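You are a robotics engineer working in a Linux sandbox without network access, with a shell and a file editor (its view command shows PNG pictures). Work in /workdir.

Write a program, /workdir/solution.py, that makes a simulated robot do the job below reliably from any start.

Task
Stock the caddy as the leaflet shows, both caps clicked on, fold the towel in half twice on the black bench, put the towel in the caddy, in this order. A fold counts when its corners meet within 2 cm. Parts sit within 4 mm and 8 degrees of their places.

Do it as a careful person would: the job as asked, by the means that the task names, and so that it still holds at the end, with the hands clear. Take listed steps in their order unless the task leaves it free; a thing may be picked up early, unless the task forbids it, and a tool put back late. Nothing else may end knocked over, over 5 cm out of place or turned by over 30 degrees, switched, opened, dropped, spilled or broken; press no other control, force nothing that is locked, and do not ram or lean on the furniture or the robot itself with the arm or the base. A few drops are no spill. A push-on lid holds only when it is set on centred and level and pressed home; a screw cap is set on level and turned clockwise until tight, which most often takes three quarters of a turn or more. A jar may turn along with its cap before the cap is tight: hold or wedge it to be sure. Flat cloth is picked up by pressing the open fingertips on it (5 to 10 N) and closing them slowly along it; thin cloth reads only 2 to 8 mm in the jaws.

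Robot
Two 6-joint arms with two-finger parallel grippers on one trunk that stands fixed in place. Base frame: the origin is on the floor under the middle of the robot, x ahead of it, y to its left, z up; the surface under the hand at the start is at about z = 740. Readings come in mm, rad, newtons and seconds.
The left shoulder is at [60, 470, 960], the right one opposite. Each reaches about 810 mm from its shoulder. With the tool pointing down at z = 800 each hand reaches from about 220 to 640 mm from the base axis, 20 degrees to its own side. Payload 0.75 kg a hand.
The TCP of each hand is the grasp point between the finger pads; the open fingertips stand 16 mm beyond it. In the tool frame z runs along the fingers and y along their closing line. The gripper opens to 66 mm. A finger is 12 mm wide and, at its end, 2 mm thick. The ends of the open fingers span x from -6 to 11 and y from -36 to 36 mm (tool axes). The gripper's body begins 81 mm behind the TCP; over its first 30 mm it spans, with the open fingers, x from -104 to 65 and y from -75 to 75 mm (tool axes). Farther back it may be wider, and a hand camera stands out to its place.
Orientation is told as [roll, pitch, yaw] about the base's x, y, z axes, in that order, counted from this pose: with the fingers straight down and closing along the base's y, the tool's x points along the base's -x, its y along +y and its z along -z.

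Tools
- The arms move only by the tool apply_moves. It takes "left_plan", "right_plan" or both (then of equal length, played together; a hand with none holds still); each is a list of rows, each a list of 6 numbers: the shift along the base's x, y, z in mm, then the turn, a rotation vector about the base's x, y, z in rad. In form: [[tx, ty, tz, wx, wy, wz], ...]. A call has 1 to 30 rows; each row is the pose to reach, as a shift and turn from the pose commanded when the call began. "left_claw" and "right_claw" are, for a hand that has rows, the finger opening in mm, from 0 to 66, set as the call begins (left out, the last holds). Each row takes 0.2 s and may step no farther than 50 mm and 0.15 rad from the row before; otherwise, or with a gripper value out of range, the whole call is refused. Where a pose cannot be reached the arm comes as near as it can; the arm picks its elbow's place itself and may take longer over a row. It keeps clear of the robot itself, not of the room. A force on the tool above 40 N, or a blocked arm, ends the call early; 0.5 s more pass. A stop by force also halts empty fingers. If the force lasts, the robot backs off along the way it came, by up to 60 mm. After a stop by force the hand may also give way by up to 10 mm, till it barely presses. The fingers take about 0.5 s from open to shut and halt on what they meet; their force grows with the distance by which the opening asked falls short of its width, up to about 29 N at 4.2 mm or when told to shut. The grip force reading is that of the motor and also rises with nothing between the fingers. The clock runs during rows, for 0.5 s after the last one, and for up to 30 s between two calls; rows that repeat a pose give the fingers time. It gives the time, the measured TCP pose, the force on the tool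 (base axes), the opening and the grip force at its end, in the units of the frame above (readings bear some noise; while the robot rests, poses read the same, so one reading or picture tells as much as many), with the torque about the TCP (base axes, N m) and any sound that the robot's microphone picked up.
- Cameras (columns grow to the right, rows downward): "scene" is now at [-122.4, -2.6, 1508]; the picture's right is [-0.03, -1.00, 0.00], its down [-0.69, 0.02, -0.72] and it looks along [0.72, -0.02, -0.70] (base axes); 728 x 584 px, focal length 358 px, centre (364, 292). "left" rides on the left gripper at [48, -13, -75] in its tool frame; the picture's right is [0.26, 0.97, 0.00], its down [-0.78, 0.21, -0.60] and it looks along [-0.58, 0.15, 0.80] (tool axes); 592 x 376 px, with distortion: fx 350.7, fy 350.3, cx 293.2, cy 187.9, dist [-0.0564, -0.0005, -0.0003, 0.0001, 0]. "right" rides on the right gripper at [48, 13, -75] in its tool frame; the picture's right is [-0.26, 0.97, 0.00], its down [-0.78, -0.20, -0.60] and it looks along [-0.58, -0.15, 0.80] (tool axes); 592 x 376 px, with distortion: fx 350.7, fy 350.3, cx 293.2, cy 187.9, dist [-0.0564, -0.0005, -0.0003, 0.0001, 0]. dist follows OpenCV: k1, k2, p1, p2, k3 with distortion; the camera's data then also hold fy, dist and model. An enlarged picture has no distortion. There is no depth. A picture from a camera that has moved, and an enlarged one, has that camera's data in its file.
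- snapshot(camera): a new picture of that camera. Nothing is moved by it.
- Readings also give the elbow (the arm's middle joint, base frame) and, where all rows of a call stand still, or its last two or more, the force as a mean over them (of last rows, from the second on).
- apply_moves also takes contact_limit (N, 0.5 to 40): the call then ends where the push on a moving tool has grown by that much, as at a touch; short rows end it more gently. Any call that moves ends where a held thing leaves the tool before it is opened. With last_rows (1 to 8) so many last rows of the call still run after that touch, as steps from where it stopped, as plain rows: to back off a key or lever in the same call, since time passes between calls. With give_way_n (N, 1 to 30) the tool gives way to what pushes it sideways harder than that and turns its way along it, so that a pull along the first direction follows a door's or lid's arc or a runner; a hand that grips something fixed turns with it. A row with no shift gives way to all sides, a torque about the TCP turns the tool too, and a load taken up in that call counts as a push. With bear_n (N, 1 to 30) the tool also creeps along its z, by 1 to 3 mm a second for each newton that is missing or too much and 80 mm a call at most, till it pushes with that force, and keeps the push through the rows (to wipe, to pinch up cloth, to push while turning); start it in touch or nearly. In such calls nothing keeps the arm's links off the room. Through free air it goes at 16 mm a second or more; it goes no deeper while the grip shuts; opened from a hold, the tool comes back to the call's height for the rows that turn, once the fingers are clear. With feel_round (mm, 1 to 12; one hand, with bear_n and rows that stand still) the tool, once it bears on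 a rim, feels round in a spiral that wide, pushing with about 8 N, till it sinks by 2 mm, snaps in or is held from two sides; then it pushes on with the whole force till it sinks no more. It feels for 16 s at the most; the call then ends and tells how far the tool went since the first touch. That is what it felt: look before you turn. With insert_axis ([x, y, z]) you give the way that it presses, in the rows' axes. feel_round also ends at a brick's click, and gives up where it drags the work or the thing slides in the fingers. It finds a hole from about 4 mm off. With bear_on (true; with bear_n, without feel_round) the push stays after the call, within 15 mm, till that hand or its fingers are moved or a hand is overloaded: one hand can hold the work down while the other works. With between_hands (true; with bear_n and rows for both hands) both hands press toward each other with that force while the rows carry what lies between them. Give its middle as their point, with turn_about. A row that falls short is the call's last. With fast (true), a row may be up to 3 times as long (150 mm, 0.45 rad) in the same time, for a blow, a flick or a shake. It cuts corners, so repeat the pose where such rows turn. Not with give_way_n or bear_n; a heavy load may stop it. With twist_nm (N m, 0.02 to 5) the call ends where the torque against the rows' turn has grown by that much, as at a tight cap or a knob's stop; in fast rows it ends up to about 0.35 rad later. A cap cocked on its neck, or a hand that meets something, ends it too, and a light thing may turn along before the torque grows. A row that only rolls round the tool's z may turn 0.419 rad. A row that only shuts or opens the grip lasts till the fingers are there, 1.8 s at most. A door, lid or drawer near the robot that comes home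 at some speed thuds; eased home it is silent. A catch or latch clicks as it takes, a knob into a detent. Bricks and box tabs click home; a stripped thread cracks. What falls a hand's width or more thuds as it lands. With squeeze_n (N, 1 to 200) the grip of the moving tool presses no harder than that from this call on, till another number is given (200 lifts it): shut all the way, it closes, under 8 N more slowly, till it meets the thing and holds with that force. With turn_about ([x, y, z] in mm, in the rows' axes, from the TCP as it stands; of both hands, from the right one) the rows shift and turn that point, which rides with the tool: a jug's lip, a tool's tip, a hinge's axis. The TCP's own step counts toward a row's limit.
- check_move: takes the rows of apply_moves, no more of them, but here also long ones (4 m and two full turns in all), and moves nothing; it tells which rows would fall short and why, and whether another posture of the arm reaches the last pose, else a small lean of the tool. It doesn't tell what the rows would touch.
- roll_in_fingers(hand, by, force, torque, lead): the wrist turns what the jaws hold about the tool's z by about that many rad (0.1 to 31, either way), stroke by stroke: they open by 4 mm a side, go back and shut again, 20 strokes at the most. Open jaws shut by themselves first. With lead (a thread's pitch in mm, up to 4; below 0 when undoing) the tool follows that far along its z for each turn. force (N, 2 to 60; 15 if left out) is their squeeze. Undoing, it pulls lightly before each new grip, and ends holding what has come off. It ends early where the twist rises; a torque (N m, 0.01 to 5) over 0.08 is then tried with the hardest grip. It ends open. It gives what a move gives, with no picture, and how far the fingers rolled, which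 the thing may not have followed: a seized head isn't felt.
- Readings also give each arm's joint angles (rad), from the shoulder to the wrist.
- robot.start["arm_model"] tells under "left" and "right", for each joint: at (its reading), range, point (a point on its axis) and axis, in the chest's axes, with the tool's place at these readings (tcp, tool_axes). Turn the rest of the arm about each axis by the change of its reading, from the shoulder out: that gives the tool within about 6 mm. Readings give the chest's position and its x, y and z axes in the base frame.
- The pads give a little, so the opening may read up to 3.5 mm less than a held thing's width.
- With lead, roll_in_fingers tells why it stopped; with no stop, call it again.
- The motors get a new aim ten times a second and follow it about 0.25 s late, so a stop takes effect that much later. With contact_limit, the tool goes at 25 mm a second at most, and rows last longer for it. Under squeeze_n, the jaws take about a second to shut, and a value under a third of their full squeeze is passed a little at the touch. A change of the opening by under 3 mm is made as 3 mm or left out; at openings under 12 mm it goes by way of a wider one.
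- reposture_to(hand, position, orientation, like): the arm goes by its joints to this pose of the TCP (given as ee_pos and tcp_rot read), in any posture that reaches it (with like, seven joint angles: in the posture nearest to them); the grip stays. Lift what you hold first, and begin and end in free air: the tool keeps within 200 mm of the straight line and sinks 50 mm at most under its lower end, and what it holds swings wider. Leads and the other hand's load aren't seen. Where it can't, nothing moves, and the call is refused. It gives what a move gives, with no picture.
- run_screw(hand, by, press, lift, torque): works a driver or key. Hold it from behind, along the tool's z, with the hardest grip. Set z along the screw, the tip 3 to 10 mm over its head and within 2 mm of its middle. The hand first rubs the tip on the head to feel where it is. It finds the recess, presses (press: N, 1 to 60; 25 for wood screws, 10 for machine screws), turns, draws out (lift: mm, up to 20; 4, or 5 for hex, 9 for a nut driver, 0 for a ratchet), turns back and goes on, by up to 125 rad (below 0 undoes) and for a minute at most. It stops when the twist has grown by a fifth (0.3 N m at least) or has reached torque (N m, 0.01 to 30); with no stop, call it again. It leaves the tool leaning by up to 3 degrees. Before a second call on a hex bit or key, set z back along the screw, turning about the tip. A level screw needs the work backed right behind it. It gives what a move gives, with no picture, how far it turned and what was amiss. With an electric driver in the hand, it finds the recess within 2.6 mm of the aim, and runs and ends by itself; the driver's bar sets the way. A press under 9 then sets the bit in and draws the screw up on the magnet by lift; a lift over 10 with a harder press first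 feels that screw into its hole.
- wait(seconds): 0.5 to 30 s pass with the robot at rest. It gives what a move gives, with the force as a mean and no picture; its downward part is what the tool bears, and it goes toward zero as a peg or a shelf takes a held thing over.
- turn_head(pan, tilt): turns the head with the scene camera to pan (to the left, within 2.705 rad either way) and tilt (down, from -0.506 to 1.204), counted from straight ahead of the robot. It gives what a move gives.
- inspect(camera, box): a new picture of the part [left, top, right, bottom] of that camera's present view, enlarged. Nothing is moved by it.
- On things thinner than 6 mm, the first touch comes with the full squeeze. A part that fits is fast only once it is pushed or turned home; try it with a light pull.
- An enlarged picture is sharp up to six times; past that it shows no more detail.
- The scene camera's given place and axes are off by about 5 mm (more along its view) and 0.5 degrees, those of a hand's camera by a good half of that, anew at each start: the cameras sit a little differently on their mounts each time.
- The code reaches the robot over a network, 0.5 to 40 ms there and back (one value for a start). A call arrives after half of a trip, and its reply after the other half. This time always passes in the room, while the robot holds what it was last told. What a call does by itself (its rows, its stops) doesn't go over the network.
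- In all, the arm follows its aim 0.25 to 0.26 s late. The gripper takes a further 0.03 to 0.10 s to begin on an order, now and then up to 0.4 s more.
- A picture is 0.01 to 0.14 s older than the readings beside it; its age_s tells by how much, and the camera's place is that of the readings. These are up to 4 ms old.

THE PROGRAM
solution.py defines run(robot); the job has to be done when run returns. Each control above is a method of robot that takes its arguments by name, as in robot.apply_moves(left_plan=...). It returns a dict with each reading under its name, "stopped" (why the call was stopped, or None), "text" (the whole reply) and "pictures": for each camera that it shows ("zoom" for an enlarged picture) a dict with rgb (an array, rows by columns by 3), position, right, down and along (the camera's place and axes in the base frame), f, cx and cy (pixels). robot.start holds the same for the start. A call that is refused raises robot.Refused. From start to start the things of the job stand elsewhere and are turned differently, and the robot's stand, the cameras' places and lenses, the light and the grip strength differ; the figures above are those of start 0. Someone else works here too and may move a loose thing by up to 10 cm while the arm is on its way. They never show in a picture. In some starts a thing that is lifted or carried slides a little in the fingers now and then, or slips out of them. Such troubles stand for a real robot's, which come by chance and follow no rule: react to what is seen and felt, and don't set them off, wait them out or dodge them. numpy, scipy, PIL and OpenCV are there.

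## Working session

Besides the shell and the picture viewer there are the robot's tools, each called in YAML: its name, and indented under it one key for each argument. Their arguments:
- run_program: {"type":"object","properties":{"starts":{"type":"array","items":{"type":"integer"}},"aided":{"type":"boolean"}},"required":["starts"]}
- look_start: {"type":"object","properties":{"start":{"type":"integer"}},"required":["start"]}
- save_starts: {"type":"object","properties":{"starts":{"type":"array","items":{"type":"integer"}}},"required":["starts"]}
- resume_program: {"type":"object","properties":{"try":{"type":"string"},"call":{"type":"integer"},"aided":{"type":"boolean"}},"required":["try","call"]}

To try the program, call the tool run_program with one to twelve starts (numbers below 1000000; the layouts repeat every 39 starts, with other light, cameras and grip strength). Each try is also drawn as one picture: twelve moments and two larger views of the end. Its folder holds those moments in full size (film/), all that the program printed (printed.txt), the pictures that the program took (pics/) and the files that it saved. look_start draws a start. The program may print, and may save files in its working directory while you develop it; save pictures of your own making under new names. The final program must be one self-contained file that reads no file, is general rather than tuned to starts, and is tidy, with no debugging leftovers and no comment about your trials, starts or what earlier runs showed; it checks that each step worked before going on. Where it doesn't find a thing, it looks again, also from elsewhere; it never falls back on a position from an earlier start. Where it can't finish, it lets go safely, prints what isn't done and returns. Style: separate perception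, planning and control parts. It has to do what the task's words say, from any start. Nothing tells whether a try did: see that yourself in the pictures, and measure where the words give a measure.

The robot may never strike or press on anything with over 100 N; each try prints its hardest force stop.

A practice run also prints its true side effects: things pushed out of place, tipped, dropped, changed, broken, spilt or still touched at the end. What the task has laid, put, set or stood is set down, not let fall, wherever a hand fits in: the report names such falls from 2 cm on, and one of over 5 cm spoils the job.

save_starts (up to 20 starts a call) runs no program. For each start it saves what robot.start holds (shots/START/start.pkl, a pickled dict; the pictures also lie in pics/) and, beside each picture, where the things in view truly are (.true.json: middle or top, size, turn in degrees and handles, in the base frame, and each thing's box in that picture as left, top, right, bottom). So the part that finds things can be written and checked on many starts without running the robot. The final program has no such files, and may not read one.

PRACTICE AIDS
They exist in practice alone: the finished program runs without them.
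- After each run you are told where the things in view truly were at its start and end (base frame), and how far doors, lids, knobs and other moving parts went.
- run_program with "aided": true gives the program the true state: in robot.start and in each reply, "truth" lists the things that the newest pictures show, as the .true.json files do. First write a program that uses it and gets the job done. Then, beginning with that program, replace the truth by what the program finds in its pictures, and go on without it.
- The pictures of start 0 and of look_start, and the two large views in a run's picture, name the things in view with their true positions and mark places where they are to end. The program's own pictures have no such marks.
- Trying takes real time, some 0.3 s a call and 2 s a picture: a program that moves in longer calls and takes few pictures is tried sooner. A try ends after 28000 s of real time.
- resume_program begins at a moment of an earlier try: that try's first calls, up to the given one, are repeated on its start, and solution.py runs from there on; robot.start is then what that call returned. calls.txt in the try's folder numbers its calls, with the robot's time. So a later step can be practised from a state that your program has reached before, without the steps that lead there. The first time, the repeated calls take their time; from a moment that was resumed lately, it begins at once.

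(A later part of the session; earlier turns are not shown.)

run_program:
  starts: [2001,2002,2003,2011,2006,2007,1004,28,29,36,2012,2013]
  aided: true

```text
start 2001: the program ran to its end; ended at 1356 s after 1332 calls; force stops 0; side effects: none; picture: runs/076_start2001/film.png
truly, at the start (base frame, mm): round brush middle [458.0, 405.0, 768.0], turned 3.0 degrees; red tape roll middle [364.0, 427.0, 749.0], turned -58.0 degrees; blue tape roll middle [367.0, 337.0, 749.0], turned -120.0 degrees; waste bag roll middle [699.0, 206.0, 770.0], turned 132.0 degrees; peg cap middle [619.0, 348.0, 748.0], turned -80.0 degrees; peg cap middle [559.0, 253.0, 748.0], turned -177.0 degrees; towel middle [540.0, -32.0, 743.0], its own corners [[376.0, 168.0, 743.0], [398.0, -233.0, 743.0], [695.0, -226.0, 743.0], [673.0, 175.0, 743.0]], 100% lying open; black bench top [614.0, -30.0, 740.0], turned 0.0 degrees; caddy top [460.0, -375.0, 744.0], turned -90.0 degrees; caddy middle [498.0, -375.0, 790.0], turned -90.0 degrees
truly, at the end (base frame, mm): round brush middle [612.0, -308.0, 780.0], turned -74.0 degrees; red tape roll middle [611.0, -385.0, 779.0], turned -143.0 degrees; blue tape roll middle [610.0, -386.0, 798.0], turned 176.0 degrees; waste bag roll middle [610.0, -455.0, 800.0], turned 57.0 degrees; peg cap middle [610.0, -456.0, 840.0], turned -170.0 degrees; peg cap middle [610.0, -386.0, 818.0], turned 103.0 degrees; towel middle [540.0, -35.0, 743.0], its own corners [[372.0, 151.0, 743.0], [402.0, -236.0, 743.0], [695.0, -226.0, 743.0], [668.0, 175.0, 743.0]], 100% lying open; black bench top [614.0, -30.0, 740.0], turned 0.0 degrees; caddy top [448.0, -380.0, 744.0], turned -91.0 degrees; caddy middle [486.0, -380.0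, 790.0], turned -91.0 degrees
Setback: the cap does not go on

start 2002: the program ran to its end; ended at 679 s after 681 calls; force stops 0; side effects: none; picture: runs/076_start2002/film.png
truly, at the start (base frame, mm): round brush middle [354.0, 318.0, 768.0], turned 38.0 degrees; red tape roll middle [528.0, 365.0, 749.0], turned 97.0 degrees; blue tape roll middle [441.0, 251.0, 749.0], turned -114.0 degrees; waste bag roll middle [555.0, 252.0, 770.0], turned -148.0 degrees; peg cap middle [453.0, 355.0, 748.0], turned -151.0 degrees; peg cap middle [334.0, 238.0, 748.0], turned -132.0 degrees; towel middle [512.0, -27.0, 743.0], its own corners [[377.0, 194.0, 743.0], [345.0, -207.0, 743.0], [641.0, -240.0, 743.0], [672.0, 160.0, 743.0]], 100% lying open; black bench top [614.0, -30.0, 740.0], turned 0.0 degrees; caddy top [460.0, -375.0, 744.0], turned -90.0 degrees
truly, at the end (base frame, mm): round brush middle [616.0, -304.0, 780.0], turned -30.0 degrees; red tape roll middle [618.0, -380.0, 779.0], turned 13.0 degrees; blue tape roll middle [618.0, -380.0, 798.0], turned -175.0 degrees; waste bag roll middle [616.0, -450.0, 800.0], turned 133.0 degrees; peg cap middle [617.0, -381.0, 818.0], turned 128.0 degrees; peg cap middle [616.0, -451.0, 840.0], turned 165.0 degrees; towel middle [512.0, -27.0, 743.0], its own corners [[377.0, 194.0, 743.0], [345.0, -207.0, 743.0], [641.0, -240.0, 743.0], [672.0, 160.0, 743.0]], 100% lying open; black bench top [614.0, -30.0, 740.0], turned 0.0 degrees; caddy top [455.0, -374.0, 744.0], turned -91.0 degrees; caddy middle [492.0, -375.0, 790.0], turned -91.0 degrees
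Setback: a move was cut short (stopped in row 7 (right hand): the held thing left the tool; the commanded pose is now the measured one)
Setback: a move was cut short (stopped in row 5 (right hand): the held thing left the tool; the commanded pose is now the measured one)

start 2003: the program ran to its end; ended at 606 s after 612 calls; force stops 0; side effects: none; picture: runs/076_start2003/film.png
truly, at the start (base frame, mm): round brush middle [488.0, 400.0, 768.0], turned -170.0 degrees; red tape roll middle [432.0, 273.0, 749.0], turned -108.0 degrees; blue tape roll middle [345.0, 325.0, 749.0], turned -36.0 degrees; waste bag roll middle [616.0, 442.0, 770.0], turned 18.0 degrees; peg cap middle [678.0, 197.0, 748.0], turned 102.0 degrees; peg cap middle [422.0, 397.0, 748.0], turned -113.0 degrees; towel middle [401.0, -3.0, 743.0], its own corners [[248.0, 205.0, 743.0], [251.0, -197.0, 743.0], [548.0, -205.0, 743.0], [545.0, 197.0, 743.0]], 100% lying open; black bench top [564.0, -30.0, 740.0], turned 0.0 degrees; caddy top [410.0, -375.0, 744.0], turned -90.0 degrees; caddy middle [448.0, -375.0, 790.0], turned -90.0 degrees
truly, at the end (base frame, mm): round brush middle [566.0, -305.0, 780.0], turned 98.0 degrees; red tape roll middle [569.0, -380.0, 779.0], turned 167.0 degrees; blue tape roll middle [569.0, -381.0, 798.0], turned -120.0 degrees; waste bag roll middle [569.0, -450.0, 800.0], turned -88.0 degrees; peg cap middle [568.0, -450.0, 840.0], turned 9.0 degrees; peg cap middle [568.0, -380.0, 818.0], turned 147.0 degrees; towel middle [406.0, -8.0, 743.0], its own corners [[244.0, 172.0, 743.0], [252.0, -193.0, 743.0], [548.0, -205.0, 743.0], [541.0, 197.0, 743.0]], 98% lying open; black bench top [564.0, -30.0, 740.0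], turned 0.0 degrees; caddy top [406.0, -377.0, 744.0], turned -90.0 degrees; caddy middle [443.0, -377.0, 790.0], turned -90.0 degrees
Setback: the bag roll is not where it was

start 2011: the program ran to its end; ended at 585 s after 583 calls; force stops 0; side effects: none; picture: runs/076_start2011/film.png
truly, at the start (base frame, mm): round brush middle [423.0, 231.0, 768.0], turned 116.0 degrees; red tape roll middle [308.0, 250.0, 749.0], turned -131.0 degrees; blue tape roll middle [674.0, 166.0, 749.0], turned -164.0 degrees; waste bag roll middle [429.0, 372.0, 770.0], turned -118.0 degrees; peg cap middle [504.0, 214.0, 748.0], turned -39.0 degrees; peg cap middle [359.0, 356.0, 748.0], turned -88.0 degrees; towel middle [427.0, -97.0, 743.0], its own corners [[278.0, 114.0, 743.0], [273.0, -288.0, 743.0], [569.0, -302.0, 743.0], [575.0, 100.0, 743.0]], 100% lying open; black bench top [564.0, -80.0, 740.0], turned 0.0 degrees; caddy top [410.0, -425.0, 744.0], turned -90.0 degrees
truly, at the end (base frame, mm): round brush middle [567.0, -354.0, 780.0], turned 41.0 degrees; red tape roll middle [570.0, -429.0, 779.0], turned 155.0 degrees; blue tape roll middle [570.0, -430.0, 798.0], turned 110.0 degrees; waste bag roll middle [568.0, -499.0, 800.0], turned 136.0 degrees; peg cap middle [568.0, -500.0, 840.0], turned -129.0 degrees; peg cap middle [569.0, -430.0, 818.0], turned 179.0 degrees; towel middle [428.0, -97.0, 743.0], its own corners [[278.0, 114.0, 743.0], [273.0, -288.0, 743.0], [569.0, -302.0, 743.0], [575.0, 100.0, 743.0]], 100% lying open; black bench top [564.0, -80.0, 740.0], turned 0.0 degrees; caddy top [407.0, -425.0, 744.0], turned -90.0 degrees; caddy middle [444.0, -426.0, 790.0], turned -90.0 degrees

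start 2006: the program ran to its end; ended at 611 s after 617 calls; force stops 0; side effects: none; picture: runs/076_start2006/film.png
truly, at the start (base frame, mm): round brush middle [530.0, 409.0, 768.0], turned 131.0 degrees; red tape roll middle [734.0, 240.0, 749.0], turned 179.0 degrees; blue tape roll middle [470.0, 252.0, 749.0], turned -136.0 degrees; waste bag roll middle [643.0, 308.0, 770.0], turned -72.0 degrees; peg cap middle [344.0, 235.0, 748.0], turned 56.0 degrees; peg cap middle [554.0, 213.0, 748.0], turned -97.0 degrees; towel middle [498.0, -37.0, 743.0], its own corners [[348.0, 174.0, 743.0], [345.0, -229.0, 743.0], [642.0, -241.0, 743.0], [645.0, 161.0, 743.0]], 100% lying open; black bench top [614.0, -30.0, 740.0], turned 0.0 degrees; caddy top [460.0, -375.0, 744.0], turned -90.0 degrees; caddy middle [498.0, -375.0, 790.0], turned -90.0 degrees
truly, at the end (base frame, mm): round brush middle [618.0, -304.0, 780.0], turned 48.0 degrees; red tape roll middle [617.0, -380.0, 779.0], turned 95.0 degrees; blue tape roll middle [617.0, -380.0, 798.0], turned 155.0 degrees; waste bag roll middle [616.0, -450.0, 800.0], turned -162.0 degrees; peg cap middle [615.0, -450.0, 840.0], turned -9.0 degrees; peg cap middle [616.0, -380.0, 818.0], turned -169.0 degrees; towel middle [498.0, -37.0, 743.0], its own corners [[348.0, 174.0, 743.0], [345.0, -229.0, 743.0], [642.0, -241.0, 743.0], [645.0, 161.0, 743.0]], 100% lying open; black bench top [614.0, -30.0, 740.0], turned 0.0 degrees; caddy top [454.0, -373.0, 744.0], turned -91.0 degrees; caddy middle [492.0, -374.0, 790.0], turned -91.0 degrees

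start 2007: the program ran to its end; ended at 1343 s after 1209 calls; force stops 0; side effects: none; picture: runs/076_start2007/film.png
truly, at the start (base frame, mm): round brush middle [349.0, 470.0, 768.0], turned -139.0 degrees; red tape roll middle [593.0, 269.0, 749.0], turned 174.0 degrees; blue tape roll middle [245.0, 227.0, 749.0], turned 11.0 degrees; waste bag roll middle [318.0, 216.0, 770.0], turned 42.0 degrees; peg cap middle [566.0, 190.0, 748.0], turned -123.0 degrees; peg cap middle [321.0, 313.0, 748.0], turned -5.0 degrees; towel middle [389.0, -21.0, 743.0], its own corners [[237.0, 188.0, 743.0], [238.0, -215.0, 743.0], [535.0, -224.0, 743.0], [534.0, 179.0, 743.0]], 100% lying open; black bench top [514.0, -30.0, 740.0], turned 0.0 degrees; caddy top [360.0, -375.0, 744.0], turned -90.0 degrees; caddy middle [398.0, -375.0, 790.0], turned -90.0 degrees
truly, at the end (base frame, mm): round brush middle [516.0, -305.0, 780.0], turned 118.0 degrees; red tape roll middle [516.0, -381.0, 779.0], turned 85.0 degrees; blue tape roll middle [515.0, -381.0, 798.0], turned -61.0 degrees; waste bag roll middle [515.0, -450.0, 800.0], turned -27.0 degrees; peg cap middle [514.0, -450.0, 840.0], turned 156.0 degrees; peg cap middle [515.0, -380.0, 818.0], turned -79.0 degrees; towel middle [389.0, -21.0, 743.0], its own corners [[237.0, 188.0, 743.0], [238.0, -214.0, 743.0], [535.0, -224.0, 743.0], [534.0, 179.0, 743.0]], 100% lying open; black bench top [514.0, -30.0, 740.0], turned 0.0 degrees; caddy top [353.0, -374.0, 744.0], turned -91.0 degrees; caddy middle [391.0, -375.0, 790.0], turned -91.0 degrees; leaflet middle [721.0, -337.0, 873.0], turned -91.0 degrees
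Setback: the cap does not go on

start 1004: the program ran to its end; ended at 2898 s after 2489 calls; force stops 1, the hardest at 43 N; side effects: none; picture: runs/076_start1004/film.png
truly, at the start (base frame, mm): round brush middle [705.0, 365.0, 768.0], turned -7.0 degrees; red tape roll middle [392.0, 317.0, 749.0], turned -15.0 degrees; blue tape roll middle [491.0, 342.0, 749.0], turned 130.0 degrees; waste bag roll middle [706.0, 205.0, 770.0], turned 45.0 degrees; peg cap middle [445.0, 459.0, 748.0], turned -48.0 degrees; peg cap middle [409.0, 246.0, 748.0], turned 16.0 degrees; towel middle [528.0, -31.0, 743.0], its own corners [[379.0, 180.0, 743.0], [374.0, -222.0, 743.0], [670.0, -236.0, 743.0], [676.0, 166.0, 743.0]], 100% lying open; black bench top [664.0, -30.0, 740.0], turned 0.0 degrees; caddy top [510.0, -375.0, 744.0], turned -90.0 degrees
truly, at the end (base frame, mm): round brush middle [664.0, -303.0, 780.0], turned -83.0 degrees; red tape roll middle [665.0, -380.0, 779.0], turned -91.0 degrees; blue tape roll middle [735.0, -375.0, 749.0], turned 145.0 degrees; waste bag roll middle [669.0, -450.0, 800.0], turned -28.0 degrees; peg cap middle [669.0, -450.0, 840.0], turned -149.0 degrees; peg cap middle [522.0, -193.0, 757.0], turned 33.0 degrees; towel middle [553.0, -87.0, 744.0], its own corners [[355.0, 22.0, 743.0], [432.0, -270.0, 743.0], [727.0, -239.0, 743.0], [623.0, 147.0, 743.0]], 90% lying open; black bench top [664.0, -30.0, 740.0], turned 0.0 degrees; caddy top [504.0, -382.0, 744.0], turned -88.0 degrees; caddy middle [542.0, -381.0, 790.0], turned -88.0 degrees
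Setback: a move was cut short (stopped in row 4 (right hand): the force on the tool passed its limit at 43 N (the readings are from after the stop); the commanded pose is now the measured one)
Setback: a move was cut short (stopped in row 6 (right hand): the held thing left the tool; the commanded pose is now the measured one)
Setback: the cap does not go on
Setback: the cap is not where it was
Setback: the cap is not where it was
Setback: the cap is not where it was

start 28: the program ran to its end; ended at 513 s after 517 calls; force stops 0; side effects: none; picture: runs/076_start28/film.png
truly, at the start (base frame, mm): round brush middle [439.0, 344.0, 768.0], turned -94.0 degrees; red tape roll middle [672.0, 236.0, 749.0], turned 73.0 degrees; blue tape roll middle [485.0, 221.0, 749.0], turned 33.0 degrees; waste bag roll middle [741.0, 383.0, 770.0], turned 113.0 degrees; peg cap middle [572.0, 304.0, 748.0], turned 179.0 degrees; peg cap middle [514.0, 405.0, 748.0], turned -176.0 degrees; towel middle [467.0, -41.0, 743.0], its own corners [[321.0, 172.0, 743.0], [310.0, -230.0, 743.0], [607.0, -247.0, 743.0], [617.0, 154.0, 743.0]], 100% lying open; black bench top [614.0, -30.0, 740.0], turned 0.0 degrees; caddy top [460.0, -375.0, 744.0], turned -90.0 degrees
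truly, at the end (base frame, mm): round brush middle [617.0, -303.0, 780.0], turned -171.0 degrees; red tape roll middle [620.0, -380.0, 779.0], turned -9.0 degrees; blue tape roll middle [620.0, -380.0, 798.0], turned -42.0 degrees; waste bag roll middle [619.0, -449.0, 800.0], turned 16.0 degrees; peg cap middle [618.0, -380.0, 818.0], turned 94.0 degrees; peg cap middle [618.0, -450.0, 840.0], turned 86.0 degrees; towel middle [468.0, -41.0, 743.0], its own corners [[320.0, 169.0, 743.0], [310.0, -230.0, 743.0], [607.0, -247.0, 743.0], [617.0, 154.0, 743.0]], 100% lying open; black bench top [614.0, -30.0, 740.0], turned 0.0 degrees; caddy top [456.0, -376.0, 744.0], turned -90.0 degrees; caddy middle [494.0, -376.0, 790.0], turned -90.0 degrees
Setback: the cap slipped from the fingers

start 29: the program ran to its end; ended at 2250 s after 2066 calls; force stops 2, the hardest at 40 N; side effects: none; picture: runs/076_start29/film.png
truly, at the start (base frame, mm): round brush middle [705.0, 365.0, 768.0], turned -7.0 degrees; red tape roll middle [392.0, 317.0, 749.0], turned -15.0 degrees; blue tape roll middle [491.0, 342.0, 749.0], turned 130.0 degrees; waste bag roll middle [706.0, 205.0, 770.0], turned 45.0 degrees; peg cap middle [445.0, 459.0, 748.0], turned -48.0 degrees; peg cap middle [409.0, 246.0, 748.0], turned 16.0 degrees; towel middle [528.0, -31.0, 743.0], its own corners [[379.0, 180.0, 743.0], [374.0, -222.0, 743.0], [670.0, -236.0, 743.0], [676.0, 166.0, 743.0]], 100% lying open; black bench top [664.0, -30.0, 740.0], turned 0.0 degrees; caddy top [510.0, -375.0, 744.0], turned -90.0 degrees
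truly, at the end (base frame, mm): round brush middle [490.0, -325.0, 780.0], turned -78.0 degrees; red tape roll middle [497.0, -401.0, 779.0], turned -83.0 degrees; blue tape roll middle [497.0, -401.0, 798.0], turned 52.0 degrees; waste bag roll middle [507.0, -470.0, 800.0], turned -24.0 degrees; peg cap middle [507.0, -470.0, 840.0], turned -145.0 degrees; peg cap middle [476.0, -161.0, 754.0], turned -34.0 degrees; towel middle [536.0, -41.0, 745.0], its own corners [[369.0, 139.0, 743.0], [420.0, -146.0, 743.0], [657.0, -243.0, 743.0], [666.0, 158.0, 743.0]], 87% lying open; black bench top [664.0, -30.0, 740.0], turned 0.0 degrees; caddy top [337.0, -419.0, 744.0], turned -82.0 degrees; caddy middle [374.0, -414.0, 790.0], turned -82.0 degrees
Setback: the cap does not go on
Setback: the cap does not go on
Setback: a move was cut short (stopped in row 3 (right hand): the force on the tool passed its limit at 40 N (the readings are from after the stop); the commanded pose is now the measured one)
Setback: the cap moved away from the fingers
Setback: the cap moved away from the fingers
Setback: the cap moved away from the fingers
Setback: the cap moved away from the fingers
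Setback: the cap moved away from the fingers

start 36: the program ran to its end; ended at 610 s after 630 calls; force stops 0; side effects: none; picture: runs/076_start36/film.png
truly, at the start (base frame, mm): round brush middle [288.0, 407.0, 768.0], turned -9.0 degrees; red tape roll middle [334.0, 327.0, 749.0], turned -116.0 degrees; blue tape roll middle [329.0, 232.0, 749.0], turned -76.0 degrees; waste bag roll middle [440.0, 351.0, 770.0], turned 137.0 degrees; peg cap middle [672.0, 186.0, 748.0], turned 80.0 degrees; peg cap middle [258.0, 285.0, 748.0], turned -100.0 degrees; towel middle [375.0, -35.0, 743.0], its own corners [[216.0, 169.0, 743.0], [229.0, -233.0, 743.0], [526.0, -233.0, 743.0], [513.0, 169.0, 743.0]], 100% lying open; black bench top [514.0, -30.0, 740.0], turned 0.0 degrees; caddy top [360.0, -375.0, 744.0], turned -90.0 degrees; caddy middle [398.0, -375.0, 790.0], turned -90.0 degrees
truly, at the end (base frame, mm): round brush middle [516.0, -304.0, 780.0], turned -103.0 degrees; red tape roll middle [518.0, -380.0, 779.0], turned 154.0 degrees; blue tape roll middle [518.0, -380.0, 798.0], turned -152.0 degrees; waste bag roll middle [517.0, -450.0, 800.0], turned 30.0 degrees; peg cap middle [517.0, -450.0, 840.0], turned -24.0 degrees; peg cap middle [517.0, -380.0, 818.0], turned -174.0 degrees; towel middle [374.0, -35.0, 743.0], its own corners [[216.0, 169.0, 743.0], [229.0, -233.0, 743.0], [526.0, -233.0, 743.0], [513.0, 169.0, 743.0]], 100% lying open; black bench top [514.0, -30.0, 740.0], turned 0.0 degrees; caddy top [355.0, -375.0, 744.0], turned -90.0 degrees; caddy middle [393.0, -375.0, 790.0], turned -90.0 degrees; leaflet middle [715.0, -346.0, 873.0], turned -90.0 degrees
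truly, parts that move: mailer tuck flap turns from 90 (shut) to 0 (open) degrees: -0 at the start, -0 to -0 on the way, -0 at the end

start 2012: the program ran to its end; ended at 594 s after 621 calls; force stops 0; side effects: none; picture: runs/076_start2012/film.png
truly, at the start (base frame, mm): round brush middle [291.0, 258.0, 768.0], turned -108.0 degrees; red tape roll middle [744.0, 230.0, 749.0], turned -55.0 degrees; blue tape roll middle [450.0, 245.0, 749.0], turned 56.0 degrees; waste bag roll middle [440.0, 438.0, 770.0], turned -33.0 degrees; peg cap middle [629.0, 247.0, 748.0], turned -99.0 degrees; peg cap middle [562.0, 209.0, 748.0], turned -4.0 degrees; towel middle [432.0, -39.0, 743.0], its own corners [[295.0, 180.0, 743.0], [267.0, -221.0, 743.0], [563.0, -251.0, 743.0], [590.0, 150.0, 743.0]], 100% lying open; black bench top [564.0, -30.0, 740.0], turned 0.0 degrees; caddy top [410.0, -375.0, 744.0], turned -90.0 degrees; caddy middle [448.0, -375.0, 790.0], turned -90.0 degrees
truly, at the end (base frame, mm): round brush middle [569.0, -304.0, 780.0], turned -161.0 degrees; red tape roll middle [568.0, -380.0, 779.0], turned -142.0 degrees; blue tape roll middle [568.0, -380.0, 798.0], turned -18.0 degrees; waste bag roll middle [567.0, -450.0, 800.0], turned -140.0 degrees; peg cap middle [566.0, -450.0, 840.0], turned 172.0 degrees; peg cap middle [567.0, -380.0, 818.0], turned -79.0 degrees; towel middle [432.0, -39.0, 743.0], its own corners [[295.0, 180.0, 743.0], [267.0, -221.0, 743.0], [563.0, -251.0, 743.0], [590.0, 150.0, 743.0]], 100% lying open; black bench top [564.0, -30.0, 740.0], turned 0.0 degrees; caddy top [405.0, -375.0, 744.0], turned -91.0 degrees; caddy middle [443.0, -375.0, 790.0], turned -91.0 degrees
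truly, parts that move: mailer tuck flap turns from 90 (shut) to 0 (open) degrees: -0 at the start, -0 to -0 on the way, -0 at the end

start 2013: the program ran to its end; ended at 596 s after 624 calls; force stops 0; side effects: none; picture: runs/076_start2013/film.png
truly, at the start (base frame, mm): round brush middle [567.0, 232.0, 768.0], turned -48.0 degrees; red tape roll middle [506.0, 330.0, 749.0], turned 169.0 degrees; blue tape roll middle [345.0, 360.0, 749.0], turned 75.0 degrees; waste bag roll middle [491.0, 457.0, 770.0], turned -115.0 degrees; peg cap middle [345.0, 238.0, 748.0], turned 170.0 degrees; peg cap middle [652.0, 282.0, 748.0], turned 64.0 degrees; towel middle [512.0, -27.0, 743.0], its own corners [[361.0, 182.0, 743.0], [360.0, -220.0, 743.0], [657.0, -230.0, 743.0], [657.0, 172.0, 743.0]], 100% lying open; black bench top [614.0, -30.0, 740.0], turned 0.0 degrees; caddy top [460.0, -375.0, 744.0], turned -90.0 degrees; caddy middle [498.0, -375.0, 790.0], turned -90.0 degrees
truly, at the end (base frame, mm): round brush middle [613.0, -304.0, 780.0], turned -112.0 degrees; red tape roll middle [615.0, -381.0, 779.0], turned 89.0 degrees; blue tape roll middle [615.0, -381.0, 798.0], turned -1.0 degrees; waste bag roll middle [614.0, -450.0, 800.0], turned 143.0 degrees; peg cap middle [614.0, -381.0, 818.0], turned 110.0 degrees; peg cap middle [614.0, -451.0, 840.0], turned -25.0 degrees; towel middle [512.0, -27.0, 743.0], its own corners [[361.0, 182.0, 743.0], [360.0, -220.0, 743.0], [657.0, -230.0, 743.0], [657.0, 172.0, 743.0]], 100% lying open; black bench top [614.0, -30.0, 740.0], turned 0.0 degrees; caddy top [452.0, -376.0, 744.0], turned -90.0 degrees; caddy middle [490.0, -376.0, 790.0], turned -90.0 degrees
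```

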